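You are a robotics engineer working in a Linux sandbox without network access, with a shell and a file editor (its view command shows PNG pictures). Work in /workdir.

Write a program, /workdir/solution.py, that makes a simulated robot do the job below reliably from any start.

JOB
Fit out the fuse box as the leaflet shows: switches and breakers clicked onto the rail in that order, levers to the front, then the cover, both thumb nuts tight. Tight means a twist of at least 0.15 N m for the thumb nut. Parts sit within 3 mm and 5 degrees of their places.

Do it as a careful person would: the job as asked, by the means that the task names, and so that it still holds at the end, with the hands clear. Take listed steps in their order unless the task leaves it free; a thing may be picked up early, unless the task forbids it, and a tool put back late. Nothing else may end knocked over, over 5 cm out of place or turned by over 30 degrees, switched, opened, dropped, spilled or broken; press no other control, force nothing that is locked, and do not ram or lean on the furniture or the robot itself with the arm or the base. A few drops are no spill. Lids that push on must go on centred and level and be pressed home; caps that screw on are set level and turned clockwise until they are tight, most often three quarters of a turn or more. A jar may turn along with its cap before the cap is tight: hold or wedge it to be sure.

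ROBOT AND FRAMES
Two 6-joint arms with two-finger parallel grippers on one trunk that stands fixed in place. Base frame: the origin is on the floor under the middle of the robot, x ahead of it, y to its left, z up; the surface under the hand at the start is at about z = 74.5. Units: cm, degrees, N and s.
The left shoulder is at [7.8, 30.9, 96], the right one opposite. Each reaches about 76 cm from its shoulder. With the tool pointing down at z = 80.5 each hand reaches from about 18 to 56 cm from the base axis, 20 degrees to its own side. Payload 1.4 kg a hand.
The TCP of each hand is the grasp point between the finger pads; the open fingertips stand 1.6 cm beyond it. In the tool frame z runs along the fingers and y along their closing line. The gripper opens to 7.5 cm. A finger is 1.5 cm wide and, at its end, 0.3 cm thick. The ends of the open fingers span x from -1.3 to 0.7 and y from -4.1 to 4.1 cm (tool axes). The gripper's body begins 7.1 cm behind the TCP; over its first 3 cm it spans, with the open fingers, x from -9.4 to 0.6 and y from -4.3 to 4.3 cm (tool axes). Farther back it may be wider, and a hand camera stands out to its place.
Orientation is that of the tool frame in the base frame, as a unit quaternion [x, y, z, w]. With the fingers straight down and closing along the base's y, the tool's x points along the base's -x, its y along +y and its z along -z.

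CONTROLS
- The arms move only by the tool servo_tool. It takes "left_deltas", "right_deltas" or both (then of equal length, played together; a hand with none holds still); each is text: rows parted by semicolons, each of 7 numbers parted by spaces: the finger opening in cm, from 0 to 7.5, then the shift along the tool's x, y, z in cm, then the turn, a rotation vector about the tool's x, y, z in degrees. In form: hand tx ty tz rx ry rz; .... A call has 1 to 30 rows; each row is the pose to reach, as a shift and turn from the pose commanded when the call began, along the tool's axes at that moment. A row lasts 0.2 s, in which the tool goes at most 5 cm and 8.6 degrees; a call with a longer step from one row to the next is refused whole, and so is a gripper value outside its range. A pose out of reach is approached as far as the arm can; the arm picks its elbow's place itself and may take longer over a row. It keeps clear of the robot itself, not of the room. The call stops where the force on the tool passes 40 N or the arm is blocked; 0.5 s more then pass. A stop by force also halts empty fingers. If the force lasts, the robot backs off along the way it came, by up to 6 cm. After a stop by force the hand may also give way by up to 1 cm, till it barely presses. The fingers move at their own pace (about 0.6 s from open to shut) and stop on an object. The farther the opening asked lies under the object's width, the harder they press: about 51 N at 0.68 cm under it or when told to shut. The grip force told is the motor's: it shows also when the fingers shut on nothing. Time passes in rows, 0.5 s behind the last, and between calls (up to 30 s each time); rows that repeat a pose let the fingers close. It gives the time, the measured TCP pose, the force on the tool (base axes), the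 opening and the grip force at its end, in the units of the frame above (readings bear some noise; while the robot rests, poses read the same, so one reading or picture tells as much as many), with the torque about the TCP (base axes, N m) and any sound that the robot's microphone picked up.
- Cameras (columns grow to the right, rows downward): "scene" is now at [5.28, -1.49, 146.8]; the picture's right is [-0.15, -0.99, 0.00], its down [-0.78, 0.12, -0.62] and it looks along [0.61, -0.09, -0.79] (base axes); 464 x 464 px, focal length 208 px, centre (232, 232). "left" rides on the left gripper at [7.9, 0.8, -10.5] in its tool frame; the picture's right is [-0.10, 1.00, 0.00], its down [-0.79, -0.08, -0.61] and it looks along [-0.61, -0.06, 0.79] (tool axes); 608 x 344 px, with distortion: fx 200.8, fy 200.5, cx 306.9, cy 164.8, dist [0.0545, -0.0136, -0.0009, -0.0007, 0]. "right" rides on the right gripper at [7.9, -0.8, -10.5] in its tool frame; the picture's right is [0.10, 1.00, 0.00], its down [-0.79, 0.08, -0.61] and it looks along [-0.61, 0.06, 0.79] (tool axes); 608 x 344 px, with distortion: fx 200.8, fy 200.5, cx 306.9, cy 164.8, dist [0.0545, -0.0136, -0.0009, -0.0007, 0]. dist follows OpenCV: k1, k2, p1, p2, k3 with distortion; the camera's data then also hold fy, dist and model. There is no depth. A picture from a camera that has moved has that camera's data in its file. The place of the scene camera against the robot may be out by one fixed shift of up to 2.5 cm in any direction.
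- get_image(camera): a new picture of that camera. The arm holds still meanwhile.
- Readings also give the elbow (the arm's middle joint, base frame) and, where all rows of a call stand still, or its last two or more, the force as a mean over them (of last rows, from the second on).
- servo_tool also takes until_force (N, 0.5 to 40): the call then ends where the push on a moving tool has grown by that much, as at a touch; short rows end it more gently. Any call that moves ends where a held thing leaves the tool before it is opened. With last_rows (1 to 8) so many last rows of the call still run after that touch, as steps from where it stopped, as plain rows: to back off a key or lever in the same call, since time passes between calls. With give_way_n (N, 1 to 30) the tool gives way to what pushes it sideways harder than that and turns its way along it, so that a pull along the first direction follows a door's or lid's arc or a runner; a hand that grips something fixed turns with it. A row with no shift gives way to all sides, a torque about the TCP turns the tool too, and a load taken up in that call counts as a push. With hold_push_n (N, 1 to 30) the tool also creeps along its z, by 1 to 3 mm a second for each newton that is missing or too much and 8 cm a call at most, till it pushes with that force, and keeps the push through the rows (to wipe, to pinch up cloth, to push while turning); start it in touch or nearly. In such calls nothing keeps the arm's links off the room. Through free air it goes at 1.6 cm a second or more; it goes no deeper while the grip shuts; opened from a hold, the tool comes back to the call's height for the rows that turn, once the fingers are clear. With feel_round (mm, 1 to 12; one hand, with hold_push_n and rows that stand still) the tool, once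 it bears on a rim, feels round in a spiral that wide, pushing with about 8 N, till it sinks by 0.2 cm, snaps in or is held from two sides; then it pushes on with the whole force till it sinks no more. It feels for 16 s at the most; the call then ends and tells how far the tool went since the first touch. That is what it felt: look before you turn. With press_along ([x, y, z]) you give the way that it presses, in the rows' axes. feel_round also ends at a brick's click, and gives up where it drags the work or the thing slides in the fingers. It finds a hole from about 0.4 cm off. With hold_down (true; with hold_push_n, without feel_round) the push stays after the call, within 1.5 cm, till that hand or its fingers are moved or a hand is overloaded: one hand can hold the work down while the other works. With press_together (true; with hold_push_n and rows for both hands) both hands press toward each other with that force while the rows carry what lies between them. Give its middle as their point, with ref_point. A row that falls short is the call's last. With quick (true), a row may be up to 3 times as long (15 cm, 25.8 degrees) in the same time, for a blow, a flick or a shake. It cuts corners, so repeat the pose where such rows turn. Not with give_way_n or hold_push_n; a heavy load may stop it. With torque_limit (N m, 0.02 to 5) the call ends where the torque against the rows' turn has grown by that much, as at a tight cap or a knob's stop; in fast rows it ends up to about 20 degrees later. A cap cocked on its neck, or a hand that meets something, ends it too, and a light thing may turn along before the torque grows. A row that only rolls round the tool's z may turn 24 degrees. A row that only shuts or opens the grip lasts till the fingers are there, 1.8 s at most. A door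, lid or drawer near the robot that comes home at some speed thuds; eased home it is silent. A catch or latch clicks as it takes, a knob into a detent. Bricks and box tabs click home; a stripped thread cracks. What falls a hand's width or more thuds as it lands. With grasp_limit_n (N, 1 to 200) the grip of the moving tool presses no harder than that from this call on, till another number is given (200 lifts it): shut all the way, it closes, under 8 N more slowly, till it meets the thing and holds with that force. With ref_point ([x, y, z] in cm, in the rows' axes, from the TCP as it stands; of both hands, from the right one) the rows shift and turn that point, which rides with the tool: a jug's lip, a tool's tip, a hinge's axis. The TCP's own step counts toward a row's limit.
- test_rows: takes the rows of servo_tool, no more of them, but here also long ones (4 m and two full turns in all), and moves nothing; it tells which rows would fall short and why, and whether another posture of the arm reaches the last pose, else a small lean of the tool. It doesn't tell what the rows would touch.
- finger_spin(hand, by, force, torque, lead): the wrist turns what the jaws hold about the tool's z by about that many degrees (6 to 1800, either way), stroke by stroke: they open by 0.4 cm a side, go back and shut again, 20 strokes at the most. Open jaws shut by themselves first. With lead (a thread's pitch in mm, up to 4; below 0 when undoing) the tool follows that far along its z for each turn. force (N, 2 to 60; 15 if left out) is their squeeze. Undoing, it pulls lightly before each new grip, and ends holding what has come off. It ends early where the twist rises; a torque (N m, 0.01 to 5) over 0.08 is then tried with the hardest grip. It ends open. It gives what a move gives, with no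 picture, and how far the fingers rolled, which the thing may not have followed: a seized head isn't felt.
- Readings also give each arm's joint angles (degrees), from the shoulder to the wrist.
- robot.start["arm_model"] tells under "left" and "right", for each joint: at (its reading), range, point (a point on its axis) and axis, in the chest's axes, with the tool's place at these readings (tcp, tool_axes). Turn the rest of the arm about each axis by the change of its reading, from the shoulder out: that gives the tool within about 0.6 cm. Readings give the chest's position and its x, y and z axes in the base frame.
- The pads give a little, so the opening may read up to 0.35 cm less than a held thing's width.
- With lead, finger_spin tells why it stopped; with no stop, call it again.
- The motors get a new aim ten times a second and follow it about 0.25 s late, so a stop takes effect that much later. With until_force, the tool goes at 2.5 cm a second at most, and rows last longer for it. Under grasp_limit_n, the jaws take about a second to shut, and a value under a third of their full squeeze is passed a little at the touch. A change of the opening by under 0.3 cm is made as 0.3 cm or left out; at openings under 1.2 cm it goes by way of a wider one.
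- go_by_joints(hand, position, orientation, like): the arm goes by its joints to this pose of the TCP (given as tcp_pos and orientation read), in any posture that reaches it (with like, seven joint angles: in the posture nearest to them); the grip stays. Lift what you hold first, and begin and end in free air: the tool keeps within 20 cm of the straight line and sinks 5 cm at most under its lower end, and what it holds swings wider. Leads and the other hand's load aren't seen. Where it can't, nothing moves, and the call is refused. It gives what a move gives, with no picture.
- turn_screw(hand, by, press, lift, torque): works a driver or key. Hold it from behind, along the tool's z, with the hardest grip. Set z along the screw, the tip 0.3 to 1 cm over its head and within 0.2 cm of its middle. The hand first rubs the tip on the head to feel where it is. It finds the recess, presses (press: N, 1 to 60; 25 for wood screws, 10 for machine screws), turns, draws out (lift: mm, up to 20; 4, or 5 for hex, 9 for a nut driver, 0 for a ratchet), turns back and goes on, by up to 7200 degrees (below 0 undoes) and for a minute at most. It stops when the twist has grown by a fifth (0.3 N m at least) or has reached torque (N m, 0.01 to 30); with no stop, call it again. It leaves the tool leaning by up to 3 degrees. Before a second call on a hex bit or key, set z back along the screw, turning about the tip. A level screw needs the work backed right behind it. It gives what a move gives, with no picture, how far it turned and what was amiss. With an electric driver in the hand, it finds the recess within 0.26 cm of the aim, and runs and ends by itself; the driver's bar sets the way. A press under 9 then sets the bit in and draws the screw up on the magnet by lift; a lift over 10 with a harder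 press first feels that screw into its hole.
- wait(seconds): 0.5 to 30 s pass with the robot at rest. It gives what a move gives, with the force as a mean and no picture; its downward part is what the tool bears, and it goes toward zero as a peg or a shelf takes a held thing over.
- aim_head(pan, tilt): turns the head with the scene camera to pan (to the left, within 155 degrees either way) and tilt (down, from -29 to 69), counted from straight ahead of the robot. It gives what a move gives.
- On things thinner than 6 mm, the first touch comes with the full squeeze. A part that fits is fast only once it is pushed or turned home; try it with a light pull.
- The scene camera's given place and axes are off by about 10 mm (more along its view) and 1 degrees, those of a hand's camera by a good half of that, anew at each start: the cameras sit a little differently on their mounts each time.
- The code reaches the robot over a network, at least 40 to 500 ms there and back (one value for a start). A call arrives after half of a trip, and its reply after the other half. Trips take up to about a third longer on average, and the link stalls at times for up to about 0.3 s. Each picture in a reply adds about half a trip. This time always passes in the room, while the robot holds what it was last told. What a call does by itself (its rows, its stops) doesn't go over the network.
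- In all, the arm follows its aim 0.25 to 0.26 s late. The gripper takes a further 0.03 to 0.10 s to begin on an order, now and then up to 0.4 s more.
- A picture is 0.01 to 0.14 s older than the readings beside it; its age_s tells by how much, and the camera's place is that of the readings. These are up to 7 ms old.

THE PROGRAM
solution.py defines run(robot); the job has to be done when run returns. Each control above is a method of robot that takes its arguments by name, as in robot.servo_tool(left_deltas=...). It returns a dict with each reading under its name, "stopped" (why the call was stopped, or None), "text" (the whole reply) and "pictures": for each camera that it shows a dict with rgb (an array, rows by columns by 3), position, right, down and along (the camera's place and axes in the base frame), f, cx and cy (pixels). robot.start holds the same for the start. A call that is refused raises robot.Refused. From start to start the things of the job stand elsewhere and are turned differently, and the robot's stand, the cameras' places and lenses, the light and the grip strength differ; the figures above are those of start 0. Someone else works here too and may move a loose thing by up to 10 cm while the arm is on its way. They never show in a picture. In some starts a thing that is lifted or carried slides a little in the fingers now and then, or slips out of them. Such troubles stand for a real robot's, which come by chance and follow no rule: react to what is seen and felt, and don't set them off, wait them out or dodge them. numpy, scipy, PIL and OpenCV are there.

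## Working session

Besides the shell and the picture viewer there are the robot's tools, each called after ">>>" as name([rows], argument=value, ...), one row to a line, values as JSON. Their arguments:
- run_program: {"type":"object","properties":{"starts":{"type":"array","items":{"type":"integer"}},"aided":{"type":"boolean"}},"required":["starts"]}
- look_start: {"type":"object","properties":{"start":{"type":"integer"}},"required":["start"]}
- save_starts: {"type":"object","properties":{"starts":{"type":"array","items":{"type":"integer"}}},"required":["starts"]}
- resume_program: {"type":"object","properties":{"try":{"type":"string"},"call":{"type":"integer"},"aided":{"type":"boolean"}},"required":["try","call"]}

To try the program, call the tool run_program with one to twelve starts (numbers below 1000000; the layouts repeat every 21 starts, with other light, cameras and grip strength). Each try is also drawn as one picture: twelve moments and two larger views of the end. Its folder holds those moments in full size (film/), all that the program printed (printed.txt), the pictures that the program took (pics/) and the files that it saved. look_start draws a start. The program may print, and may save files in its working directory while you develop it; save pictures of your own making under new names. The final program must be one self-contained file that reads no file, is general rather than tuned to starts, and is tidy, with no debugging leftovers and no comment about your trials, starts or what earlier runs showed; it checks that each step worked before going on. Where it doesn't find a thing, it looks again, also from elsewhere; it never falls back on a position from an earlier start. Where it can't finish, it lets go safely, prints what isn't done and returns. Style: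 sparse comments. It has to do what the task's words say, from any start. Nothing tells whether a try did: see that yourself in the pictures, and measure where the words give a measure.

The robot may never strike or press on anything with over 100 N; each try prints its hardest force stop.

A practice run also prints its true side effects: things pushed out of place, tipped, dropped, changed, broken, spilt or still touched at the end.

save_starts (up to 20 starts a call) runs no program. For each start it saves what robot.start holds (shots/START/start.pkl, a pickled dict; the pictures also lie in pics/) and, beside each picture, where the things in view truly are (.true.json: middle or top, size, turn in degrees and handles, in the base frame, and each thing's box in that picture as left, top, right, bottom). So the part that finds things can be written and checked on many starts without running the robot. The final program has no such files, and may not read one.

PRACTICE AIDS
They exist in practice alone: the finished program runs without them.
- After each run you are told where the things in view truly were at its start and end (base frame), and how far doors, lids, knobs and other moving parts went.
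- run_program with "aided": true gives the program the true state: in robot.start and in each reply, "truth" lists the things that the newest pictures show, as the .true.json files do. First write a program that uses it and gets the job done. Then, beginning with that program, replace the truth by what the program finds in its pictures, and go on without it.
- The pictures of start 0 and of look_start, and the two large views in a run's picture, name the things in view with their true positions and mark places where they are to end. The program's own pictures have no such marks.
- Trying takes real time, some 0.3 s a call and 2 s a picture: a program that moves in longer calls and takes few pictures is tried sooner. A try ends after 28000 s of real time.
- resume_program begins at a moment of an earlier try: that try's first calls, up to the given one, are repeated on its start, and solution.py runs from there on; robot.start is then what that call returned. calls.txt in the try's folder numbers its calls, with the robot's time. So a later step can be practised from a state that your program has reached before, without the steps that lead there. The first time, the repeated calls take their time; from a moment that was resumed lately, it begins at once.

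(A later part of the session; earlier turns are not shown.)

```bash
cd /workdir; cat src/a_geom.py src/b_shape.py src/c_models.py src/d_grips.py
```

```text
"""Fits out the fuse box: switches and breakers, cover, thumb nuts. Lengths are in cm."""
import contextlib
import functools
import itertools
import re

import cv2
import numpy as np
from scipy.linalg import block_diag
from scipy.spatial.transform import Rotation

X, Y, Z = np.eye(3)
DEG = np.pi / 180
TABLE_Z = 74.5


class Setback(Exception):
    """A step went otherwise than planned."""


# ---------------------------------------------------------------- poses

def unit(v):
    return v / (np.linalg.norm(v, axis=-1, keepdims=True) + 1e-12)


def pose(turn=None, place=(0, 0, 0)):
    T = np.eye(4)
    if turn is not None:
        T[:3, :3] = turn
    T[:3, 3] = place
    return T


def rot(vector):
    return cv2.Rodrigues(np.asarray(vector, float))[0]


def rotvec(turn):
    return Rotation.from_matrix(turn).as_rotvec()


def shift(x=0.0, y=0.0, z=0.0):
    return pose(None, (x, y, z))


def spin(axis, degrees, about=(0, 0, 0)):
    turn = rot(np.asarray(axis) * degrees * DEG)
    return pose(turn, about - turn @ about)


def inv(T):
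    return pose(T[:3, :3].T, -T[:3, :3].T @ T[:3, 3])


def carry(T, points):
    return np.asarray(points, float) @ T[:3, :3].T + T[:3, 3]


def carry_each(poses, points):
    return points @ poses[:, :3, :3].transpose(0, 2, 1) + poses[:, None, :3, 3]


def nudged(T, step):
    """T shifted by step[:3] and turned about its own origin by step[3:], in the outer axes."""
    return pose(rot(step[3:]) @ T[:3, :3], T[:3, 3] + step[:3])


def gap(T, goal):
    return np.r_[goal[:3, 3] - T[:3, 3], rotvec(goal[:3, :3] @ T[:3, :3].T)]


def apart(T, goal):
    step = gap(T, goal)
    return np.linalg.norm(step[:3]), np.linalg.norm(step[3:]) / DEG


def yaw_of(T):
    return np.arctan2(T[1, 0] - T[0, 1], T[0, 0] + T[1, 1]) / DEG


def tilt_of(T):
    return np.arccos(np.clip(T[2, 2], -1, 1)) / DEG


def standing(x, y, z, yaw=0.0):
    return shift(x, y, z) @ spin(Z, yaw)


def pointing(yaw=0.0, lean=0.0):
    """A tool that points down, its fingers swung away from the camera by lean."""
    return spin(Z, yaw) @ spin(Y, 180 - lean)


# ---------------------------------------------------------------- solid models

class Shape:
    """Blocks and upright cylinders, each given as (x range, y range, z range, colour, is round)."""

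    def __init__(self, solids, spacing=0.45):
        self.solids = solids
        spans = np.sort(np.array([s[:3] for s in solids], float), axis=2)
        self.lo, self.hi = spans[:, :, 0], spans[:, :, 1]
        self.colour = np.array([s[3] for s in solids], float)
        self.round = np.array([len(s) > 4 for s in solids])
        self.spacing, self.coarseness = spacing, np.sqrt(spacing / 0.45)
        marks = [m for i in range(len(solids)) for m in self._fixed_marks(i)]
        self.marks = np.array(marks)
        self.skin = self.points(self.marks)
        self.middle = (self.lo.min(0) + self.hi.max(0)) / 2

    def _steps(self, length):
        n = max(1, int(round(length / self.spacing / (1 + length / 25))))
        return (np.arange(n) + 0.5) / n

    def _fixed_marks(self, i):
        """Rows of: solid, place within its bounds (0 to 1), direction of the edge."""
        size = self.hi[i] - self.lo[i]
        levels = (1,) if size[2] < 0.05 else (0, 1)
        if self.round[i]:
            for a, w in itertools.product(2 * np.pi * self._steps(max(2.8, np.pi * size[0])), levels):
                yield i, 0.5 + np.cos(a) / 2, 0.5 + np.sin(a) / 2, w, -np.sin(a), np.cos(a), 0
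            return
        for side, w in itertools.product((0, 1), levels):
            yield from ((i, t, side, w, 1, 0, 0) for t in self._steps(size[0]))
            yield from ((i, side, t, w, 0, 1, 0) for t in self._steps(size[1]))
            if size[2] > 0.35:
                yield from ((i, side, w, t, 0, 0, 1) for t in self._steps(size[2]))

    def marks_from(self, eye):
        marks = [self.marks]
        for i in np.flatnonzero(self.round & (self.hi[:, 2] - self.lo[:, 2] > 0.35)):
            size = self.hi[i] - self.lo[i]
            to = (eye - self.lo[i] - size / 2)[:2]
            half = np.arccos(min(1.0, size[0] / 2 / (np.linalg.norm(to) + 1e-9)))
            for a in np.arctan2(to[1], to[0]) + np.array([-half, half]):
                marks.append([(i, 0.5 + np.cos(a) / 2, 0.5 + np.sin(a) / 2, t, 0, 0, 1)
                              for t in self._steps(size[2])])
        return np.vstack(marks)

    def points(self, marks):
        i = marks[:, 0].astype(int)
        return self.lo[i] + marks[:, 1:4] * (self.hi[i] - self.lo[i])

    def joined(self, other, offset):
        moved = [(*np.add(solid[:3], np.array(offset)[:, None]), *solid[3:]) for solid in other.solids]
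        return Shape(self.solids + moved, self.spacing)

    def distance(self, points, most):
        """Signed distance of points from the shape, told up to most."""
        found = np.full(len(points), float(most))
        near = np.flatnonzero(((points > self.lo.min(0) - most) & (points < self.hi.max(0) + most)).all(1))
        for lo, hi, is_round in zip(self.lo, self.hi, self.round):
            if len(near) and hi[2] - lo[2] > 0.03:
                off, half = np.abs(points[near] - (lo + hi) / 2), (hi - lo) / 2
                out = np.c_[np.hypot(off[:, 0], off[:, 1]), off[:, 2]] - half[1:] if is_round else off - half
                away = np.linalg.norm(np.maximum(out, 0), axis=1) + np.minimum(out.max(1), 0)
                found[near] = np.minimum(found[near], away)
        return found

    def cast(self, eye, rays):
        """For each ray: how far along it the first solid lies, that solid, and the face's axis."""
        n = len(rays)
        depth, solid, face = np.full(n, np.inf), np.zeros(n, int), np.zeros(n, int)
        slope = 1 / np.where(np.abs(rays) < 1e-9, 1e-9, rays)
        a, b = (self.lo.min(0) - eye) * slope, (self.hi.max(0) - eye) * slope
        some = np.flatnonzero(np.minimum(a, b).max(1) <= np.maximum(a, b).min(1))
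        if not len(some):
            return depth, solid, face
        rays, slope = rays[some], slope[some].T[:, :, None].astype(np.float32)
        a = (self.lo - eye).T[:, None].astype(np.float32) * slope
        b = (self.hi - eye).T[:, None].astype(np.float32) * slope
        near, far = np.minimum(a, b), np.maximum(a, b)
        r = self.round
        if r.any():
            off = eye[:2] - (self.lo[r, :2] + self.hi[r, :2]) / 2
            square = (rays[:, :2] ** 2).sum(1)[:, None] + 1e-12
            mid = -rays[:, :2] @ off.T / square
            rest = mid ** 2 - ((off ** 2).sum(1) - (self.hi[r, 0] - self.lo[r, 0]) ** 2 / 4) / square
            half = np.where(rest > 0, np.sqrt(np.abs(rest)), -1)
            near[:2, :, r], far[:2, :, r] = mid - half, mid + half
        enter = near.max(0)
        enter[(enter > far.min(0)) | (enter <= 0)] = np.inf
        first, each = enter.argmin(1), np.arange(len(some))
        depth[some], solid[some], face[some] = enter[each, first], first, near[:, each, first].argmax(0)
        return depth, solid, face


def cast_all(bodies, rays, favour=0.0):
    """Depth, colour and face normal along camera rays; bodies are (shape, pose in the camera).

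    The first body still shows where it has sunk by favour into another.
    """
    depth = np.full(len(rays), 1e4)
    colour, normal = np.tile(np.array(TABLE, float), (len(rays), 1)), np.zeros((len(rays), 3))
    for k, (shape, T) in enumerate(bodies):
        t, solid, face = shape.cast(inv(T)[:3, 3], rays @ T[:3, :3])
        t += favour * (k > 0)
        hit = t < depth
        depth[hit], colour[hit], normal[hit] = t[hit], shape.colour[solid[hit]], T[:3, :3].T[face[hit]]
    return depth, colour, normal


# ---------------------------------------------------------------- the parts
# Origins lie under the middle; x points to the back (away from the levers), y to the left.

TABLE, WHITE, WOOD, DARK = (125, 125, 125), (160, 158, 153), (165, 135, 95), (50, 50, 52)
GREY, STEEL, BRASS, BLACK = (85, 85, 88), (150, 150, 152), (150, 112, 40), (35, 35, 35)
TINTS = {"red": (185, 50, 45), "orange": (215, 120, 40), "purple": (130, 70, 165), "yellow": (210, 175, 40),
         "blue": (45, 90, 175), "black": (50, 50, 50), "green": (50, 150, 75)}
WIDTHS = {name: 3.6 if name in ("red", "orange") else 1.8 for name in TINTS}
LEAFLET_ORDER = ("red", "orange", "purple", "yellow", "blue", "black", "green")

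SHOULDER, NOSE, HALF_NOSE, GROOVE = 4.82, 6.43, 2.25, 0.45
RAIL_TOP, RIM, STUD_TOP, STUD_Y = 2.52, 7.07, 8.5, 11.8
PLATE, BAR_X, BAR_TOP = 0.3, 4.47, 1.9
COVER_ON_BOARD = (2, 0, 2.1)
KNURL, NUT_TOP, NUT_RADIUS, SHANK_RADIUS = 2.2, 2.88, 1.18, 0.78


def span(half, middle=0.0):
    return middle - half, middle + half


def disc(x, y, radius, heights, colour):
    return span(radius, x), span(radius, y), heights, colour, True


def slot_y(name):
    before = sum(WIDTHS[other] for other in LEAFLET_ORDER[:LEAFLET_ORDER.index(name)])
    return sum(WIDTHS.values()) / 2 - before - WIDTHS[name] / 2


def box_shape():
    solids = [(span(9), span(15), (0, 1.5), WOOD), (span(7.2), span(13.2), (1.5, 1.8), WHITE),
              (span(1.75), span(9.5), (RAIL_TOP - 0.04, RAIL_TOP), STEEL)]
    solids += [(span(0.25), span(0.6, 2.5 * k), span(0.01, RAIL_TOP), DARK) for k in range(-3, 4)]
    for k, tint in ((1, (30, 90, 45)), (-1, (27, 54, 105))):
        solids += [(span(0.15, 7.35 * k), span(13.5), (1.5, RIM), WHITE),
                   (span(7.2), span(0.15, 13.35 * k), (1.5, RIM), WHITE),
                   (span(2.07), (8.18 * k, 8.95 * k), (RAIL_TOP, 4.5), GREY),
                   disc(0, STUD_Y * k, 0.7, (1.8, RIM), WHITE), disc(0, STUD_Y * k, 0.2, (RIM, STUD_TOP), STEEL),
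                   ((5.74, 6.98), (k, 9 * k), (1.8, 2.7), tint), ((6.1, 6.98), (1.35 * k, 8.55 * k), (2.7, 3.12), BRASS)]
    return Shape(solids)


def cover_shape():
    plate, face = (0, PLATE), span(0.01, PLATE)
    solids = [(span(0.6, BAR_X), span(5.95), (PLATE, BAR_TOP), GREY), (span(0.6, -6), span(4.5), face, (200, 180, 70))]
    solids += [((-3.48, -2.9), span(WIDTHS[name] / 2 - 0.11, slot_y(name)), face, TINTS[name]) for name in TINTS]
    for k in (1, -1):
        solids += [((2.34 * k, 7.5 * k), span(13.5), plate, WHITE), (span(2.34), (8.23 * k, 13.5 * k), plate, WHITE),
                   disc(0, STUD_Y * k, 0.3, face, DARK)]
    return Shape(solids)


def breaker_shape(name):
    half = WIDTHS[name] / 2 - 0.06
    solids = [(span(4.1), span(half), (GROOVE, SHOULDER), WHITE), (span(HALF_NOSE), span(half), (SHOULDER, NOSE), WHITE),
              ((-1.5, -0.7), span(half - 0.16), (NOSE, 7.2), TINTS[name]),
              ((0.96, 2.12), span(half - 0.04), span(0.01, NOSE), TINTS[name])]
    for k in (1, -1):
        solids.append(((1.8 * k, 4.1 * k), span(half), (0, GROOVE), WHITE))
        solids += [disc(3.2 * k, y, 0.3, span(0.01, SHOULDER), DARK) for y in ((-0.9, 0.9) if half > 1 else (0,))]
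    return Shape(solids)


def nut_shape():
    return Shape([disc(0, 0, NUT_RADIUS, (1.6, 2.68), BLACK), disc(0, 0, 1, (1.38, NUT_TOP), BLACK),
                  disc(0, 0, SHANK_RADIUS, (0, 1.38), BLACK)], spacing=0.12)


def breaker_board_shape():
    return Shape([(span(11), span(11), (0, 0.7), WOOD)]
                 + [(span(1.72, x), span(10.5), (0.7, 1.6), WOOD) for x in (-5.8, 5.8)])


def cover_board_shape():
    return Shape([(span(10), span(14.5), (0, 0.9), WOOD)])


# ---------------------------------------------------------------- the hand, and the ways to grip the parts

PAD = np.array([0, 0, 0.75])
FINGERTIP = np.array([[0.82, 0, 1.62], [-0.66, 0, 1.63], [-1.4, 0, 0.85]])


@functools.lru_cache(None)
def hand_points(opening):
    """Points all over the hand, and the extra room that each should have."""
    points = []
    for back in (-1.6, -1.3, -0.9, -0.5, 0, 0.5, 1, 1.7, 2.4, 3.4, 4.5, 5.8):
        heel = np.interp(back, (-1.6, 2.4, 4.5), (-0.66, -4.44, -9))
        thickness = np.interp(back, (-1.6, 0.66, 4, 5.2), (0.3, 0.73, 2.1, 2.5))
        points += [(x, side * (opening / 2 + y), -back)
                   for x in np.linspace(heel, 0.75, 6 + int(back)) for y in (0, thickness) for side in (1, -1)]
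    points += itertools.product(np.linspace(-9.4, 0.7, 5), (-4.5, -1.5, 1.5, 4.5), (-7,))
    points += itertools.product((-9.4, 0.7), (-4.5, 0, 4.5), (-10, -14, -19, -25))
    points += [(x, y, z) for x, z in ((9.6, -9.2), (11, -11), (6.2, -11.8), (7.6, -13.6)) for y in (-2.6, 0, 2.6)]
    points = np.array(points)
    return points, 0.05 * np.linalg.norm(points * (1, 0, 1) - PAD, axis=1)


class Grip:
    """T is the tool's pose in the part's frame; a part can be fitted only from a final grip."""

    def __init__(self, T, width, cost, final=False, skew=0.0):
        self.T, self.width, self.cost, self.final = T, width, cost, final
        self.taking = T @ spin(X, skew, PAD)


def pinch(point, turn):
    return shift(*point) @ turn @ shift(*-PAD)


def free_of(shape, grips):
    return [g for g in grips if shape.distance(carry(g.T, hand_points(g.width + 0.3)[0]), 1).min() > 0.05]


@functools.lru_cache(None)
def breaker_grips(width):
    grips = []
    for yaw, lean, y in itertools.product((-90, 90), (-65, -55, -45, -30, -15, 0, 12, 20, 28, 36, 45, 55, 65), (-0.4, 0, 0.4)):
        T = pinch((0, y, 0), pointing(yaw, lean))
        T = shift(z=SHOULDER + 0.17 - carry(T, FINGERTIP)[:, 2].min()) @ T
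        grips.append(Grip(T, 2 * HALF_NOSE, abs(lean - 12) / 30 + abs(y) / 2, -16 < lean < 46))
    for yaw, lean in itertools.product((0, 180), range(-180, 180, 15)):
        for x, z in ((0, 4.6), (0, 2.8), (2.6, 3.2), (-2.6, 3.2)):
            grips.append(Grip(pinch((x, 0, z), pointing(yaw, lean)), width - 0.12, 0.3 + abs(x) / 3 + (z < 4) / 3))
        for x, low, high in ((0.7, GROOVE, NOSE), (3.2, 0, SHOULDER), (-3.2, 0, SHOULDER)):
            for y in {width / 2 - 1.25, 1.25 - width / 2}:
                grips.append(Grip(pinch((x, y, (low + high) / 2), spin(X, 90) @ pointing(yaw, lean)), high - low, 1.5))
    return free_of(breaker_shape(next(name for name in WIDTHS if WIDTHS[name] == width)), grips)


def cover_grips():
    return [Grip(pinch((BAR_X, 0, PLATE + 1.05 + (abs(lean) + abs(skew)) / 90), pointing(yaw, lean)), 1.2,
                 abs(lean) / 30 + abs(skew) / 6, True, skew)
            for yaw, lean, skew in itertools.product((-90, 90), range(-20, 31, 10), range(-20, 21, 5))]


def nut_grips():
    """By the knurl, by the shank or end to end. A nut that lay goes onto its stud with the hand nearly level."""
    grips, shallow = [], shift(z=-0.4)
    for yaw in range(0, 360, 15):
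        for lean in (*range(-180, 180, 10), -65):
            final = -11 < lean < 31 or -76 < lean < -59
            grips.append(Grip(pinch((0, 0, KNURL), pointing(yaw, lean)), 2 * NUT_RADIUS, abs(lean) / 90, final))
        for k in (1, -1):
            grips += [Grip(pinch((0, 0, KNURL), pointing(yaw, 80 * k)) @ shallow, 2 * NUT_RADIUS, 2),
                      Grip(pinch((0, 0, NUT_TOP / 2), spin(Z, yaw) @ spin(X, 90 * k)) @ shift(z=-0.55), NUT_TOP, 3)]
            grips += [Grip(pinch((0, 0, 0.45), pointing(yaw, lean * k)) @ shallow, 2 * SHANK_RADIUS, 3)
                      for lean in (90, 140)]
    return grips
```

```bash
cd /workdir; cat src/d_view.py src/e_hand.py src/f_belief.py
```

```text
# ---------------------------------------------------------------- pictures

class View:
    """A picture as an ideal pinhole camera would have taken it."""

    def __init__(self, picture):
        image = np.asarray(picture["rgb"], np.float32)
        h, w = image.shape[:2]
        self.f, self.centre = picture["f"], np.array([picture["cx"], picture["cy"]]) - 0.5
        self.free = np.ones((h, w), np.uint8)
        if picture.get("dist") is not None:
            ideal = np.array([[self.f, 0, self.centre[0]], [0, self.f, self.centre[1]], [0, 0, 1]])
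            lens = ideal.copy()
            lens[1, 1] = picture.get("fy", self.f)
            maps = cv2.initUndistortRectifyMap(lens, np.asarray(picture["dist"], float), None, ideal, (w, h), cv2.CV_32FC1)
            image = cv2.remap(image, *maps, cv2.INTER_CUBIC, borderMode=cv2.BORDER_REPLICATE)
            self.free = cv2.remap(self.free, *maps, cv2.INTER_NEAREST)
        self.free = cv2.erode(self.free, np.ones((5, 5), np.uint8), borderValue=0)
        self.image, self.blurs = self._balanced(np.clip(image, 0, 255)), {}

    @staticmethod
    def _balanced(image):
        pixels = cv2.blur(image, (5, 5))[::4, ::4].reshape(-1, 3)
        pixels = pixels[pixels.mean(1) >= np.median(pixels.mean(1))] + 1
        tints = pixels / pixels.mean(1, keepdims=True)
        cast = np.median(tints, axis=0)
        for _ in range(3):
            off = np.linalg.norm(tints - cast, axis=1)
            cast = tints[off <= np.median(off)].mean(0)
        return (image * (140 / np.median(pixels) / cast)).astype(np.float32)

    def blurred(self, sigma):
        return cv2.GaussianBlur(self.image, (0, 0), sigma) @ OPPONENT

    def likeness(self):
        """How much each pixel has of each tint, where it has no more of another."""
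        colours = self.blurred(1.0)
        light, hue, maps = colours[..., 0], colours[..., 1:], {}
        for name, colour in TINTS.items():
            a, b = unit((colour @ OPPONENT)[1:])
            maps[name] = (hue @ (a, b) - 2.5 * np.abs(hue @ (-b, a))) / (light + 30)
        maps["black"] = 1 - (light + 1.5 * np.linalg.norm(hue, axis=2)) / 130
        most = np.max(list(maps.values()), axis=0).clip(0)
        return {name: np.float32(like * (like >= most)) for name, like in maps.items()}

    def gradients(self, blur):
        """Changes of colour across and down the picture, without the soft ones of shadows."""
        if blur not in self.blurs:
            image = (self.blurred(0.8 * blur) - 0.8 * self.blurred(2.5 * blur)) * (2.5 * blur + 1)
            self.blurs[blur] = np.float32(np.gradient(image, axis=(1, 0)))
        return self.blurs[blur]

    def pixels(self, points):
        return self.f * points[..., :2] / np.maximum(points[..., 2:], 0.5) + self.centre

    def rays(self, pixels):
        pixels = np.asarray(pixels, float)
        return np.concatenate([(pixels - self.centre) / self.f, np.ones(pixels.shape[:-1] + (1,))], -1)

    def shows(self, pixels):
        h, w = self.free.shape
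        u, v = np.clip(np.rint(pixels), 0, (w - 1, h - 1)).astype(int).T
        return self.free[v, u].T > 0

    def hide(self, points, margin):
        hull = cv2.convexHull(np.rint(np.clip(self.pixels(points), -3000, 3000)).astype(np.int32))
        cv2.fillConvexPoly(self.free, hull, 0)
        cv2.polylines(self.free, [hull], True, 0, 2 * margin)

    def sample(self, pixels, image=None):
        grid = pixels.reshape(len(pixels), -1, 2).astype(np.float32)
        found = cv2.remap(self.image if image is None else image, grid, None, cv2.INTER_LINEAR,
                          borderMode=cv2.BORDER_REPLICATE)
        return found.reshape(pixels.shape[:-1] + (-1,))

    def across(self, points, directions):
        """Pixels of edge points and the edges' normals in the picture."""
        at = self.pixels(points)
        along = unit(self.pixels(points + 0.01 * directions) - at)
        return at, along[:, ::-1] * (-1, 1)

    def find_edges(self, at, normal, step, reach):
        """Offset and strength of the best edge on each normal; step is the expected change of colour, or 0."""
        offsets = np.arange(-np.ceil(reach) - 1.5, np.ceil(reach) + 1.6, 0.5)
        along = normal[:, ::-1] * (1, -1)
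        grid = (at[:, None, None] + offsets[:, None, None] * normal[:, None, None]
                + np.array([[-1.3], [0], [1.3]]) * along[:, None, None])
        profile = self.sample(grid).mean(2) @ OPPONENT
        change = (profile[:, 4:] - profile[:, :-4] + profile[:, 3:-1] - profile[:, 1:-3]) / 1.5
        known = np.abs(step).any(1)
        strength = np.where(known[:, None], np.einsum("nsc,nc->ns", change, step), np.linalg.norm(change, axis=2))
        left, mid, right = strength[:, :-2], strength[:, 1:-1], strength[:, 2:]
        offsets = offsets[3:-3]
        merit = np.where((mid >= left) & (mid > right) & (mid > 0), np.sqrt(np.abs(mid)), 0)
        merit = merit * np.exp(-0.5 * (offsets / reach) ** 2)
        each, best = np.arange(len(at)), merit.argmax(1)
        left, mid, right = left[each, best], mid[each, best], right[each, best]
        fine = np.clip(0.25 * (right - left) / np.maximum(2 * mid - left - right, 1e-6), -0.25, 0.25)
        return offsets[best] + fine, np.where(merit[each, best] > 0, mid, 0)

    def slopes(self, points, normal, origin):
        """How edge points move along their normals per shift and turn about origin (camera axes)."""
        g = np.c_[normal, -(normal * points[:, :2]).sum(1) / points[:, 2]] * self.f / points[:, 2:]
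        return np.c_[g, np.cross(points - origin, g)]


OPPONENT = np.array([[1 / 3, 1 / 3, 1 / 3], [0.7, -0.7, 0], [0.45, 0.45, -0.9]], np.float32).T


class Outline:
    """The edges that a shape at pose T (camera frame) shows among other bodies."""

    def __init__(self, view, shape, T, others=()):
        marks = shape.marks_from(inv(T)[:3, 3])
        points = carry(T, shape.points(marks))
        keep = (points[:, 2] > 3) & view.shows(view.pixels(points))
        keep &= np.linalg.norm(np.cross(unit(points), marks[:, 4:] @ T[:3, :3].T), axis=1) > 0.25
        marks, points = marks[keep], points[keep]
        bodies, favour = [(shape, T)] + list(others), 2 * (1 - shape.coarseness)
        keep = cast_all(bodies, points / points[:, 2:], favour)[0] > points[:, 2] - 0.06
        marks, points = marks[keep], points[keep]
        at, normal = view.across(points, marks[:, 4:] @ T[:3, :3].T)
        (d0, c0, n0), (d1, c1, n1) = (cast_all(bodies, view.rays(at + k * normal), favour) for k in (-0.9, 0.9))
        step = (c1 - c0) @ OPPONENT
        sure = (np.abs(step[:, 0]) > 62) | (np.linalg.norm(step[:, 1:], axis=1) > 25)
        step[:, 0] *= np.where(np.abs(step[:, 0]) > 66, 1, 0.4)
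        keep = (np.abs(step[:, 0]) > 5) | sure | (np.abs((n0 * n1).sum(1)) < 0.7) | (np.abs(d0 - d1) > 0.9)
        keep &= np.minimum(d0, d1) > points[:, 2] - 1.2
        self.marks, self.sure = marks[keep], sure[keep]
        self.worth = np.where(sure, 1, np.where(np.maximum(c0, c1).max(1) > 60, 0.5, 0.1))[keep]
        self.points, self.directions = shape.points(self.marks), self.marks[:, 4:]
        self.step = (unit(step) * sure[:, None])[keep]

    def match(self, view, T, reach):
        """Slopes, offsets and weights of the edges found near this outline at pose T."""
        points = carry(T, self.points)
        if not len(points):
            return np.zeros((0, 6)), np.zeros(0), np.zeros(0)
        at, normal = view.across(points, self.directions @ T[:3, :3].T)
        offset, strength = view.find_edges(at, normal, self.step, reach)
        weight = np.clip((strength - 3.5) / 14, 0, 1) * self.worth * view.shows(at)
        return view.slopes(points, normal, T[:3, 3]), offset, weight

    def scores(self, view, turns, places, blur):
        """How well each of many poses agrees with the blurred picture."""
        some = np.flatnonzero(self.sure) if blur > 1.5 and self.sure.sum() > 20 else np.flatnonzero(self.worth >= self.worth.max() / 2)
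        some = some[np.linspace(0, len(some) - 1, min(len(some), 100 if blur > 2 else 300)).astype(int)]
        points = self.points[some] @ turns.transpose(0, 2, 1) + places[:, None]
        at = view.pixels(points)
        along = unit(view.pixels(points + 0.01 * self.directions[some] @ turns.transpose(0, 2, 1)) - at)
        across, down = (view.sample(at, image) for image in view.gradients(blur))
        change = along[..., :1] * down - along[..., 1:] * across
        stray = along[..., :1] * across + along[..., 1:] * down
        square = (change ** 2) @ np.ones(3)
        size = np.sqrt(square + stray ** 2 @ np.full(3, 2.0)) + 1e-6
        agree = np.einsum("pnc,nc->pn", change, self.step[some])
        agree = np.where(self.sure[some], agree * np.abs(agree), 0.35 * square)
        return (agree / size / (size + 12) * view.shows(at)).mean(1)


def robust(offset, scale):
    return np.clip(1 - (offset / scale) ** 2, 0, 1) ** 2


def search(view, shape, T, spread, others=(), blurs=(5, 3.5, 2.5, 1.8, 1.2, 0.9), count=500):
    """Score and pose of the best match near T; spread maps unit noise to steps in camera axes."""
    outline = Outline(view, shape, T, others)
    if len(outline.points) < 10:
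        return -1, T
    random = np.random.default_rng(0)
    kept, width = np.zeros((1, spread.shape[1])), 1.0
    for k, blur in enumerate(np.maximum(np.multiply(blurs, shape.coarseness), 0.9)):
        n = count * (4 if k == 0 else 1)
        tries = kept[random.integers(len(kept), size=n)] + width * random.normal(size=(n, kept.shape[1]))
        tries = np.vstack([kept, tries])
        steps = tries @ spread.T
        score = outline.scores(view, Rotation.from_rotvec(steps[:, 3:]).as_matrix() @ T[:3, :3],
                               T[:3, 3] + steps[:, :3], blur)
        score -= 0.001 * (tries ** 2).sum(1)
        kept, width = tries[np.argsort(-score)[:4 + count // 30]], width * (0.4 if k == 0 else 0.62)
    return score.max(), nudged(T, spread @ kept[0])


class Fit:
    """A shape's pose in the camera, refined on the picture's edges; prior is an information matrix."""

    def __init__(self, view, shape, T, others=(), prior=None, expected=None, reaches=(4, 3, 2, 1.5)):
        prior = np.diag([0.3] * 3 + [30] * 3) if prior is None else prior
        expected = T if expected is None else expected
        for k, reach in enumerate(reaches):
            if k in (0, len(reaches) - 2):
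                outline = Outline(view, shape, T, others)
            slopes, offset, weight = outline.match(view, T, reach := max(1.5, reach * shape.coarseness))
            step, pull = np.zeros(6), prior @ gap(T, expected)
            for scale in (2, 1.4, 1, 0.8):
                w = weight * robust(offset - slopes @ step, scale * reach)
                self.information = (slopes.T * w) @ slopes
                step = np.linalg.solve(self.information + prior, (slopes.T * w) @ offset + pull)
            T = nudged(T, step)
        self.T, self.outline, self.surprise = T, outline, gap(expected, T) @ prior @ gap(expected, T)
        self.rest = (slopes.T * w) @ (offset - slopes @ step)
        self.hits = (np.abs(offset - slopes @ step) < 0.9) & (weight > 0.1)
        self.count = outline.worth.sum()
        self.quality = outline.worth @ self.hits / max(self.count, min(30, 150 * shape.spacing))
        sharpness = outline.scores(view, T[None, :3, :3], T[None, :3, 3], 0.9)[0] if self.count else 0
        self.merit = self.quality ** 2 * (max(sharpness, 0) * self.count) ** 0.3

    def pull(self, expected):
        """The edges' pull on a pose, to go with the information matrix."""
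        return self.information @ gap(expected, self.T) + self.rest


# Corners of a finger's outline in the tool frame, y counted from the pad, and samples per edge.
FINGER = np.array([[0.6, 2.49, -5.2], [0.53, 2.08, -4.0], [0.49, 0.73, -0.66], [0.55, 0.31, 1.6], [0.82, -0.07, 1.62],
                   [-0.66, -0.035, 1.63], [-2.79, 0.07, -0.6], [-4.44, 0.195, -2.4]])
FINGER_SAMPLES = (3, 12, 6, 1, 2, 8, 8)


class Fingers(Outline):
    def __init__(self, opening):
        points, directions = [], []
        for side in (1, -1):
            corners = (FINGER + Y * opening / 2) * (1, side, 1)
            for a, b, n in zip(corners, corners[1:], FINGER_SAMPLES):
                points.append(np.linspace(a, b, n + 2)[1:-1])
                directions.append(np.tile(unit(b - a) * side, (n, 1)))
        self.points, self.directions = np.vstack(points), np.vstack(directions)
        self.sure = self.worth = np.ones(len(self.points), bool)
        self.step = np.tile(X, (len(self.points), 1))


def camera_pose(picture):
    axes = np.array([picture["right"], picture["down"], picture["along"]]).T
    return pose(Rotation.from_matrix(axes).as_matrix(), picture["position"])


class HandCamera:
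    """Finds from the fingers' outlines where the tool lies in the camera's frame."""
    PRIOR = np.diag(1 / np.array([0.4, 0.4, 0.7] + [0.6 * DEG] * 3) ** 2)

    def __init__(self, picture, read, opening):
        self.nominal = self.tool = inv(camera_pose(picture)) @ read
        self.samples = []
        self.calibrate(picture, opening)

    def calibrate(self, picture, opening):
        self.samples.append((View(picture), Fingers(opening)))
        random, T = np.random.default_rng(0), self.nominal.copy()
        for blur, width in ((4, 0.6), (2.5, 0.25), (1.5, 0.1)):
            places = T[:3, 3] + width * random.normal(size=(1500, 3)) * (1, 1, 1.5)
            turns = np.tile(T[:3, :3], (len(places), 1, 1))
            T[:3, 3] = places[np.argmax(sum(fingers.scores(view, turns, places, blur) for view, fingers in self.samples))]
        for reach in (4, 3, 3, 2, 2, 1.5, 1.5):
            slopes, offset, weight = map(np.concatenate, zip(*(f.match(view, T, reach) for view, f in self.samples)))
            weighted = slopes.T * weight * robust(offset, 1.2 * reach) * 4 / np.sqrt(len(self.samples))
            T = nudged(T, np.linalg.solve(weighted @ slopes + self.PRIOR,
                                          weighted @ offset + self.PRIOR @ gap(T, self.nominal)))
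        self.tool = T
        for view, _ in self.samples:
            view.blurs.clear()

    def view(self, picture, opening):
        view = View(picture)
        blade = np.vstack([FINGER[:3], FINGER[6:], [(0.8, 0, -0.6), (0.8, 0, -6), (-9, 0.3, -4.5), (-9, 2.5, -6)]])
        for side, part in itertools.product((1, -1), (blade, FINGER[2:7])):
            view.hide(carry(self.tool, (part + Y * opening / 2) * (1, side, 1)), 3)
        half = max(5.0, opening / 2 + 2.6)
        view.hide(carry(self.tool, list(itertools.product((-9.4, 0.7), (-half, half), (-11, -5.2)))), 3)
        return view


# ---------------------------------------------------------------- what is known, and how well

def spreads(x, y, z, roll, pitch, yaw):
    return np.diag([x, y, z, roll * DEG, pitch * DEG, yaw * DEG]) ** 2


MODEL_ERROR = spreads(0.02, 0.02, 0.02, 0.1, 0.1, 0.1)


def both(turn):
    return np.kron(np.eye(2), turn)


def lever(offset):
    """Maps a step of a body about one point to its step about another, offset from the first."""
    return np.block([[np.eye(3), np.cross(np.eye(3), offset).T], [np.zeros((3, 3)), np.eye(3)]])


class Belief:
    """A Kalman filter over the things' poses and the errors of the arms' readings."""

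    def __init__(self):
        self.members, self.cov = [], np.zeros((0, 0))

    def reset(self, member, cov):
        if member not in self.members:
            member.slot = slice(len(self.cov), len(self.cov) + len(cov))
            self.members.append(member)
            self.cov = np.pad(self.cov, (0, len(cov)))
        self.fade(member.slot, 0, cov)

    def fade(self, slot, kept, noise):
        self.cov[slot] *= kept
        self.cov[:, slot] *= kept
        self.cov[slot, slot] += noise

    def slopes(self, *parts):
        rows = np.zeros((6, len(self.cov)))
        for member, block in parts:
            rows[:, member.slot] = block
        return rows

    def update(self, rows, pull, information):
        gain = self.cov @ rows.T @ np.linalg.inv(np.eye(6) + information @ (rows @ self.cov @ rows.T + MODEL_ERROR))
        self.cov = self.cov - gain @ information @ rows @ self.cov
        self.cov = (self.cov + self.cov.T) / 2
        for member in self.members:
            member.correct(gain[member.slot] @ pull)


class Thing:
    """T is its pose in the base frame or, while an arm holds it, in that arm's tool frame.

    It is told by a patch of a tint, about patch wide, at the point mark. Besides standing it may lie in some turns.
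    """

    def __init__(self, name, shape, grips=(), weight=0.0, tint=None, mark=(0, 0, 0), patch=0.8, turns=()):
        self.name, self.shape, self.grips, self.weight = name, shape, grips, weight
        self.tint, self.mark, self.patch = tint, np.array(mark, float), patch
        self.stances = [shift(z=-carry(turn, shape.skin)[:, 2].min()) @ turn for turn in (np.eye(4), *turns)]
        self.stances = [shift(*-carry(T, shape.middle)[:2]) @ T for T in self.stances]
        self.T = self.holder = self.grip = self.last_seen = None

    def correct(self, step):
        if self.T is not None:
            self.T = nudged(self.T, step)

    @property
    def place(self):
        return self.holder.tool @ self.T if self.holder else self.T

    @property
    def middle(self):
        return carry(self.place, self.shape.middle)
```

```bash
cd /workdir; cat src/g_arm.py src/h_see.py src/i_move.py
```

```text
# ---------------------------------------------------------------- arms

UPPER_ARM, FOREARM, ELBOW_BEND = 26.4, 25.224, 13.76
WRIST = np.array([-4.4, 0, -16.63])
JOINT_RANGES = np.array([[-100, 100], [-40, 118], [24, 168], [-87, 87], [-80, 80], [-117, 117]])
EMPTY = 0.6
STIFFNESS = np.array([8000, 8000, 8000, 1000, 1000, 1000]) * DEG  # N cm per degree


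class Linkage:
    """Kinematics of one arm, with angles in degrees, counted alike on both sides."""

    def __init__(self, base):
        self.base = np.asarray(base, float)

    def frames(self, q):
        """The tool's pose, and a point and the axis of each joint."""
        links = ((self.base, Z, q[0]), (2 * X, Y, q[1]), (UPPER_ARM * Z, Y, q[2] - ELBOW_BEND),
                 (FOREARM * Z, Y, q[3] + ELBOW_BEND), (7.4 * Z, -X, q[4]), ((0, 0, 0), -Z, q[5]))
        T, points, axes = np.eye(4), [], []
        for offset, axis, angle in links:
            T = T @ shift(*offset) @ spin(axis, angle)
            points.append(T[:3, 3])
            axes.append(T[:3, :3] @ axis)
        return T @ shift(*-WRIST), np.array(points), np.array(axes)

    def joints(self, T):
        """Joint angles for one or many tool poses; beyond reach the elbow's angle goes on falling."""
        x, z = T[..., :3, 0], T[..., :3, 2]
        wrist = T[..., :3, 3] + T[..., :3, :3] @ WRIST - self.base
        out = unit(wrist * (1, 1, 0))
        pitch = np.arctan2((z * out).sum(-1), z[..., 2]) % (2 * np.pi)
        sin, cos = np.sin(pitch), np.cos(pitch)
        r, h = (wrist * out).sum(-1) - 2 - 7.4 * sin, wrist[..., 2] - 7.4 * cos
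        stretch = (r ** 2 + h ** 2 - UPPER_ARM ** 2 - FOREARM ** 2) / (2 * UPPER_ARM * FOREARM)
        bend = np.arccos(np.clip(stretch, -1, 1))
        lift = np.arctan2(r, h) - np.arctan2(FOREARM * np.sin(bend), UPPER_ARM + FOREARM * np.cos(bend))
        elbow = bend + ELBOW_BEND * DEG
        hinge = sin[..., None] * Z - cos[..., None] * out
        twist = np.arctan2((np.cross(hinge, x) * z).sum(-1), -(hinge * x).sum(-1))
        return np.stack([np.arctan2(out[..., 1], out[..., 0]), lift, elbow - np.maximum(stretch - 1, 0),
                         pitch - lift - elbow, np.arcsin((z * np.cross(Z, out)).sum(-1)), twist], -1) / DEG

    def margin(self, T):
        """About how many cm of error the joints' ranges leave room for."""
        q = self.joints(T)
        return np.minimum((q - JOINT_RANGES[:, 0]) / (1, 1, 3, 1, 1, 1), JOINT_RANGES[:, 1] - q).min(-1) / 4

    def leaned(self, T, margin=1.0):
        """T with the fingers swung outward as far as it takes to reach it."""
        if self.margin(T) >= margin:
            return T
        side = unit(np.cross(T[:3, 3] + T[:3, :3] @ WRIST - self.base, Z))
        tries = np.array([pose(rot(side * lean * DEG) @ T[:3, :3], T[:3, 3]) for lean in range(60)])
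        return tries[np.argmax(np.minimum(self.margin(tries), margin))]

    def sweep(self, T, goal):
        """Poses on the way that the joints take by themselves."""
        q, to = self.joints(T), self.joints(goal)
        return [self.frames(angles)[0] for angles in np.linspace(q, to, int(np.abs(to - q).max() / 3) + 2)]

    def error_slopes(self, T):
        """How joint offsets (degrees) and sag under weight move the tool."""
        tool, points, axes = self.frames(self.joints(T))
        slopes = np.r_[np.cross(axes, tool[:3, 3] - points).T, axes.T] * DEG
        weights = ((1.5, points[1:3].mean(0), 1), (1, points[2:4].mean(0), 2), (0.5, points[4], 3),
                   (1, carry(tool, (-4, 0, -10)), 5))
        load = [sum(mass * np.cross(Z, at - points[j]) @ axes[j] for mass, at, link in weights if link >= j)
                for j in range(1, 5)]
        return np.c_[slopes, slopes[:, 1:5] * load / (80, 50, 10, 10)]


class Arm:
    ERRORS = np.diag([0.6, 1.2, 1.2, 3, 2.5, 3] + [0.7] * 4 + [0.5] * 3 + [0.1] * 3 + [0.4 * DEG] * 3) ** 2
    PLAY = spreads(0.08, 0.08, 0.06, 0.2, 0.2, 0.2)

    def __init__(self, robot, side, belief):
        self.robot, self.side, self.belief, self.held, self.busy = robot, side, belief, None, True
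        points = robot.start["arm_model"][side]["point"]
        self.links = Linkage(np.r_[points[0][:2], points[1][2]] + robot.start["chest position"])
        self.home_slopes = self.links.error_slopes(shift(*self.links.base + (30, 0, -6)) @ pointing())
        self.home_slopes[3:] = 0
        self.errors = np.zeros(len(self.ERRORS) + 6)
        belief.reset(self, block_diag(self.ERRORS, self.PLAY))
        self.read, self.heard = np.eye(4), ""
        self.note(robot.start)
        self.command, self.opening, self.trim = self.read, 7.5, np.zeros(3)
        self.camera = HandCamera(robot.start["pictures"][side], self.read, self.width)

    def note(self, reply):
        read = pose(Rotation.from_quat(reply[self.side + "_orientation"]).as_matrix(), reply[self.side + "_tcp_pos"])
        distance, angle = apart(self.read, read)
        kept = np.exp(-0.1 - distance / 8 - angle / 30)
        self.errors[-6:] *= kept
        self.belief.fade(slice(self.slot.stop - 6, self.slot.stop), kept, (1 - kept ** 2) * self.PLAY)
        self.reply, self.read = reply, read
        self.heard += "".join(line for line in reply["text"].splitlines() if line.startswith("heard"))
        self.width = reply[self.side + "_grip_width"]

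    def correct(self, step):
        self.errors += step

    def slopes(self, read):
        return np.c_[self.links.error_slopes(read) - self.home_slopes, np.eye(6, 3), both(read[:3, :3]), np.eye(6)]

    @property
    def tool(self):
        """Where the tool truly is."""
        return nudged(self.read, self.slopes(self.read) @ self.errors)

    def reading_for(self, tool):
        read = tool
        for _ in range(3):
            read = nudged(tool, -self.slopes(read) @ self.errors)
        return read

    @property
    def dropped(self):
        return self.held and (self.width < EMPTY or "left the tool" in (self.reply["stopped"] or ""))

    def play(self, commands, opening=None):
        self.opening = self.opening if opening is None else opening
        rows = [inv(self.command) @ T for T in commands[:30]]
        text = "; ".join(" ".join(f"{value:.4f}" for value in (self.opening, *T[:3, 3], *rotvec(T[:3, :3]) / DEG))
                         for T in rows)
        self.note(self.robot.servo_tool(**{self.side + "_deltas": text}))
        fell_short = self.reply["stopped"] or "as far as the arm can" in self.reply["text"]
        self.command = self.read if fell_short else commands[len(rows) - 1]
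        if self.reply["stopped"] or self.dropped:
            raise Setback(f"the {self.held.name} left the fingers" if self.dropped else self.reply["stopped"])
        if any(int(force) > 12 for force in re.findall(r"leant on .*?(\d+) N", self.reply["text"])):
            raise Setback("the arm touched something")
        if commands[30:]:
            self.play(self.steps(commands[30:31], 4.5) + commands[31:])

    def steps(self, commands, pace):
        """Evenly spaced rows along a chain of commands; long moves ease out."""
        chain = [self.command] + list(commands)
        lengths = [np.max(np.divide(apart(a, b), (pace, min(7.5, 3 * pace)))) + 1e-6 for a, b in zip(chain, chain[1:])]
        reached = np.r_[0, np.cumsum(lengths)]
        strides = np.cumsum([1] * (int(reached[-1]) + 1) + [0.7, 0.45, 0.2] * int(reached[-1] > 3 and pace >= 2))
        marks = np.interp(strides[:-1] / strides[-1], reached / reached[-1], range(len(chain)))
        return [nudged(chain[int(m)], gap(chain[int(m)], chain[int(m) + 1]) * (m % 1)) for m in marks] + chain[-1:]

    def command_for(self, tool, force=(0, 0, 0), at=None):
        """The command under which the soft joints keep this pose while the tool bears its load and pushes."""
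        read = self.links.leaned(shift(*self.trim) @ self.reading_for(tool), 0.1)
        if self.links.margin(read) < -0.3:
            raise Setback("a pose is out of reach")
        q = self.links.joints(read)
        _, points, axes = self.links.frames(q)
        torques = np.cross((tool[:3, 3] if at is None else at) - points, force)
        if self.held:
            middle = carry(tool @ self.held.T, self.held.shape.middle)
            torques = torques + np.cross(middle - points, self.held.weight * Z)
        q += (torques * axes).sum(1) / STIFFNESS
        return self.links.frames(np.clip(q, *JOINT_RANGES.T))[0]

    def move(self, *tools, force=(0, 0, 0), at=None, pace=1.5, rest=0, opening=None):
        rows = self.steps([self.command_for(tool, force, at) for tool in tools], pace)
        self.play(rows + rows[-1:] * rest, opening)

    def push(self, tool, forces, at=None, pace=1.5, rest=0):
        rows = self.steps([self.command_for(tool, force, at) for force in forces], pace)
        self.play(rows + rows[-1:] * rest)

    def settle(self, tool, point=(0, 0, 0), within=0.12, tries=3):
        """Goes to a pose in free air and trims away what a point of the tool falls short by; tells the rest."""
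        for left in range(tries, -1, -1):
            self.move(tool, rest=1)
            short = carry(tool, point) - carry(self.tool, point)
            if not left or not within < np.linalg.norm(short) < 1.5:
                return np.linalg.norm(short)
            self.trim = np.clip(self.trim + 0.8 * short, -0.9, 0.9)

    def fingers(self, opening):
        self.play([self.command] * 2, opening)

    def twist(self, degrees, torque, squeeze):
        """Turns a nut with the fingers; tells how far they rolled and whether the torque was reached."""
        self.note(self.robot.finger_spin(hand=self.side, by=degrees, force=squeeze, torque=torque, lead=0.8 * np.sign(degrees).item()))
        self.command, self.opening = self.read, min(self.width, 7.5)
        return self.reply.get("fingers rolled", 0), "torque asked" in (self.reply["stopped"] or "")


# ---------------------------------------------------------------- looking

GOOD_FIT = 0.6
FLAT_SLACKS = spreads(0.08, 0.08, 0, 0, 0, 0.25), spreads(0.9, 0.9, 0, 0, 0, 3)
LOOSE_SLACKS = spreads(0.1, 0.1, 0.02, 0.1, 0.1, 0.6), spreads(0.6, 0.6, 0.3, 4, 4, 6)
HELD_SLACKS = spreads(0.15, 0.02, 0.15, 0.3, 1.5, 0.3), spreads(0.6, 0.05, 0.6, 3, 10, 3), spreads(1, 0.05, 1, 1, 25, 1)


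class Bench:
    """The things on the table, as far as they have been seen."""

    def __init__(self, robot):
        self.robot, self.belief, self.doubted, self.mishaps = robot, Belief(), [], []
        self.pans = itertools.cycle((0, -20, 20))
        self.arms = self.left, self.right = [Arm(robot, side, self.belief) for side in ("left", "right")]
        self.box = Thing("fuse box", box_shape(), weight=10)
        self.rack, self.tray = Thing("breaker board", breaker_board_shape()), Thing("cover board", cover_board_shape())
        self.cover = Thing("cover", cover_shape(), cover_grips(), 1.2, "red", (-3.19, slot_y("red"), PLATE), 1.5)
        self.breakers = [Thing(name + " part", breaker_shape(name), breaker_grips(WIDTHS[name]), 0.6 * WIDTHS[name], name,
                               (-1.1, 0, 6.9), turns=[spin(axis, 90) for axis in (X, -X, Y, -Y)]) for name in LEAFLET_ORDER]
        self.nuts = [Thing("thumb nut", nut_shape(), nut_grips(), 0, "black", (0, 0, 1.8), 2.4,
                           [spin(Y, tilt) for tilt in (85, 108, 180)]) for _ in range(2)]
        self.things = [self.box, self.cover, self.rack, self.tray] + self.breakers + self.nuts
        self.fixtures = [(Shape([((-20, 16), span(45), (80, 90), DARK), ((-20, 10), span(8), (90, 150), DARK)]), np.eye(4))]

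    def put(self, thing, T, cov, holder=None):
        thing.T, thing.holder = T, holder
        thing.last_seen = np.minimum(thing.middle, (np.inf, np.inf, TABLE_Z + 5))
        self.belief.reset(thing, cov)

    def known(self, *but):
        return [thing for thing in self.things if thing.T is not None and thing not in but]

    def bodies(self, camera, but):
        return [(thing.shape, camera @ thing.place) for thing in self.known(but)]

    def picture(self, arm):
        for _ in range(5):
            picture = self.robot.get_image(camera=arm.side)["pictures"][arm.side]
            if apart(camera_pose(picture) @ arm.camera.nominal, arm.read)[1] < 0.33:
                break
            arm.note(self.robot.wait(seconds=1))  # the arm still swings
        if not arm.held and arm.width > 4 and len(arm.camera.samples) < 4:
            arm.camera.calibrate(picture, arm.width)
        return arm.camera.view(picture, arm.width)

    def track(self, arm, view, thing, found=None):
        """Finds a thing near where it should be; a good fit goes into the belief."""
        camera = arm.camera.tool @ inv(arm.tool)
        expected = camera @ thing.place
        if thing.holder:
            rows = self.belief.slopes((thing, both(arm.camera.tool[:3, :3])))
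            slacks, about = HELD_SLACKS, lever(thing.T[:3, 3] - PAD)
        else:
            moved = lever(thing.T[:3, 3] - arm.tool[:3, 3]) @ arm.slopes(arm.read)
            rows = both(camera[:3, :3]) @ self.belief.slopes((thing, np.eye(6)), (arm, -moved))
            slacks, about = LOOSE_SLACKS if thing.grips else FLAT_SLACKS, lever(thing.T[:3, 3] - thing.middle)
        others = self.bodies(camera, thing)
        own, best, to_beat = rows[:, thing.slot] @ about, None, GOOD_FIT
        for slack in slacks:
            cov = rows @ self.belief.cov @ rows.T + own @ slack @ own.T + MODEL_ERROR
            prior = np.linalg.inv(cov)
            T = search(view, thing.shape, expected, np.linalg.cholesky(cov), others)[1] if found is None else found
            fit = Fit(view, thing.shape, T, others, prior, expected)
            credit = 0.1 * (found is None and slack is slacks[0] and fit.surprise < 5)
            if fit.quality + credit > to_beat and fit.surprise < 45:
                best, to_beat = (fit, slack), max(fit.quality, GOOD_FIT)
            if to_beat > 0.78 or fit.count < 12:
                break
            to_beat += 0.2 if best and thing.holder and thing in self.nuts else 0.07
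        if best:
            fit, slack = best
            self.belief.fade(thing.slot, 1, about @ slack @ about.T)
            self.belief.update(rows, fit.pull(expected), fit.information)
        return best is not None

    def look(self, arm, *things):
        """Those of the things that a new picture shows where they should be."""
        view = self.picture(arm)
        return [thing for thing in things if thing.T is not None and self.track(arm, view, thing)]

    def landmarks(self, point):
        return [thing for thing in self.known() if not thing.grips and np.linalg.norm(thing.middle - point) < 25]

    def check(self, arm, *things):
        """Looks at things that have to be seen, with the landmarks round them."""
        around = [thing for thing in self.landmarks(arm.tool[:3, 3]) if thing not in things]
        seen = self.look(arm, *sorted(around + list(things), key=lambda thing: (not thing.holder, bool(thing.grips))))
        self.doubted = [thing for thing in things if thing not in seen]
        if self.doubted:
            raise Setback(f"the {self.doubted[0].name} is not where it should be")


# ---------------------------------------------------------------- moving about

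ABOVE_ALL = TABLE_Z + STUD_TOP


class Mover(Bench):
    def room(self, points, most, *but):
        bodies = self.fixtures + [(thing.shape, thing.place) for thing in self.known(*but)]
        return np.min([shape.distance(carry(inv(T), points), most) for shape, T in bodies], axis=0)

    def clearance(self, tools, opening, but=(), load=None, floor=TABLE_Z):
        """How far the hand and its load keep from the things, and above a floor."""
        points, extra = hand_points(round(opening, 1))
        if load:
            skin = carry(load.T, load.shape.skin[::3])
            points, extra = np.vstack([points, skin]), np.r_[extra, 0.05 * np.linalg.norm(skin, axis=1)]
        points = carry_each(np.array(tools), points).reshape(-1, 3)
        room = np.minimum(points[:, 2] - floor, self.room(points, 4, load, *but))
        return (room.reshape(-1, len(extra)) - extra).min()

    def travel(self, arm, goal, opening=None):
        """Rises as far as the things in the way demand, crosses, and comes down to the goal."""
        for other in self.arms:
            if other is not arm and other.busy:
                self.park(other)
        arm.busy, arm.trim = True, np.zeros(3)
        start, goal = arm.tool, arm.links.leaned(goal)
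        for height in np.arange(min(start[2, 3], goal[2, 3]), TABLE_Z + 30, 2):
            up, down = ([arm.links.leaned(shift(z=rise) @ T) for rise in np.linspace(0, max(height - T[2, 3], 0), 6)]
                        for T in (start, goal))
            across = arm.links.sweep(up[-1], down[-1])
            if self.clearance(across, max(arm.width, opening or 0), load=arm.held, floor=ABOVE_ALL) > 1.8:
                break
        else:
            raise Setback("no free way for the arm")
        if up[-1][2, 3] > start[2, 3] + 1:
            arm.move(*up[1:], pace=2)
        arm.move(*across, pace=3 if arm.held else 4, opening=opening)
        if down[-1][2, 3] > goal[2, 3] + 0.01:
            arm.move(*down[::-1], pace=2)

    def park(self, arm):
        arm.busy = False
        self.travel(arm, shift(*arm.links.base * (1, 1.45, 1) + (19, 0, 1)) @ pointing(), None if arm.held else 7.5)
        arm.busy = False

    def vantage(self, arm, point, distance=24.0, turn=0.0, lean=0.0):
        """A free tool pose from which the hand's camera sees a point clear of the fingers."""
        out = point - arm.links.base
        bearing = np.arctan2(out[1], out[0]) / DEG
        for farther in range(0, 16, 2):
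            point = np.r_[max(point[0], 18 + 1.2 * farther), point[1:]]
            aim = inv(arm.camera.tool)[:3, 3] + (distance + farther) * np.array([-0.33, 0, 0.94])
            tools = np.array([standing(*point, bearing) @ spin(Y, -more) @ pointing(turn - bearing / 2) @ shift(*-aim)
                              for more in sorted(range(-24, 60, 3), key=lambda more: abs(more - lean))])
            tool = tools[np.argmax(np.minimum(arm.links.margin(tools), 1.5))]
            if self.clearance([tool], 7.5, floor=ABOVE_ALL) > 2:
                break
        return tool

    def free_arm(self, point):
        return min((arm for arm in self.arms if not arm.held), key=lambda arm: np.linalg.norm(point - arm.links.base))
```

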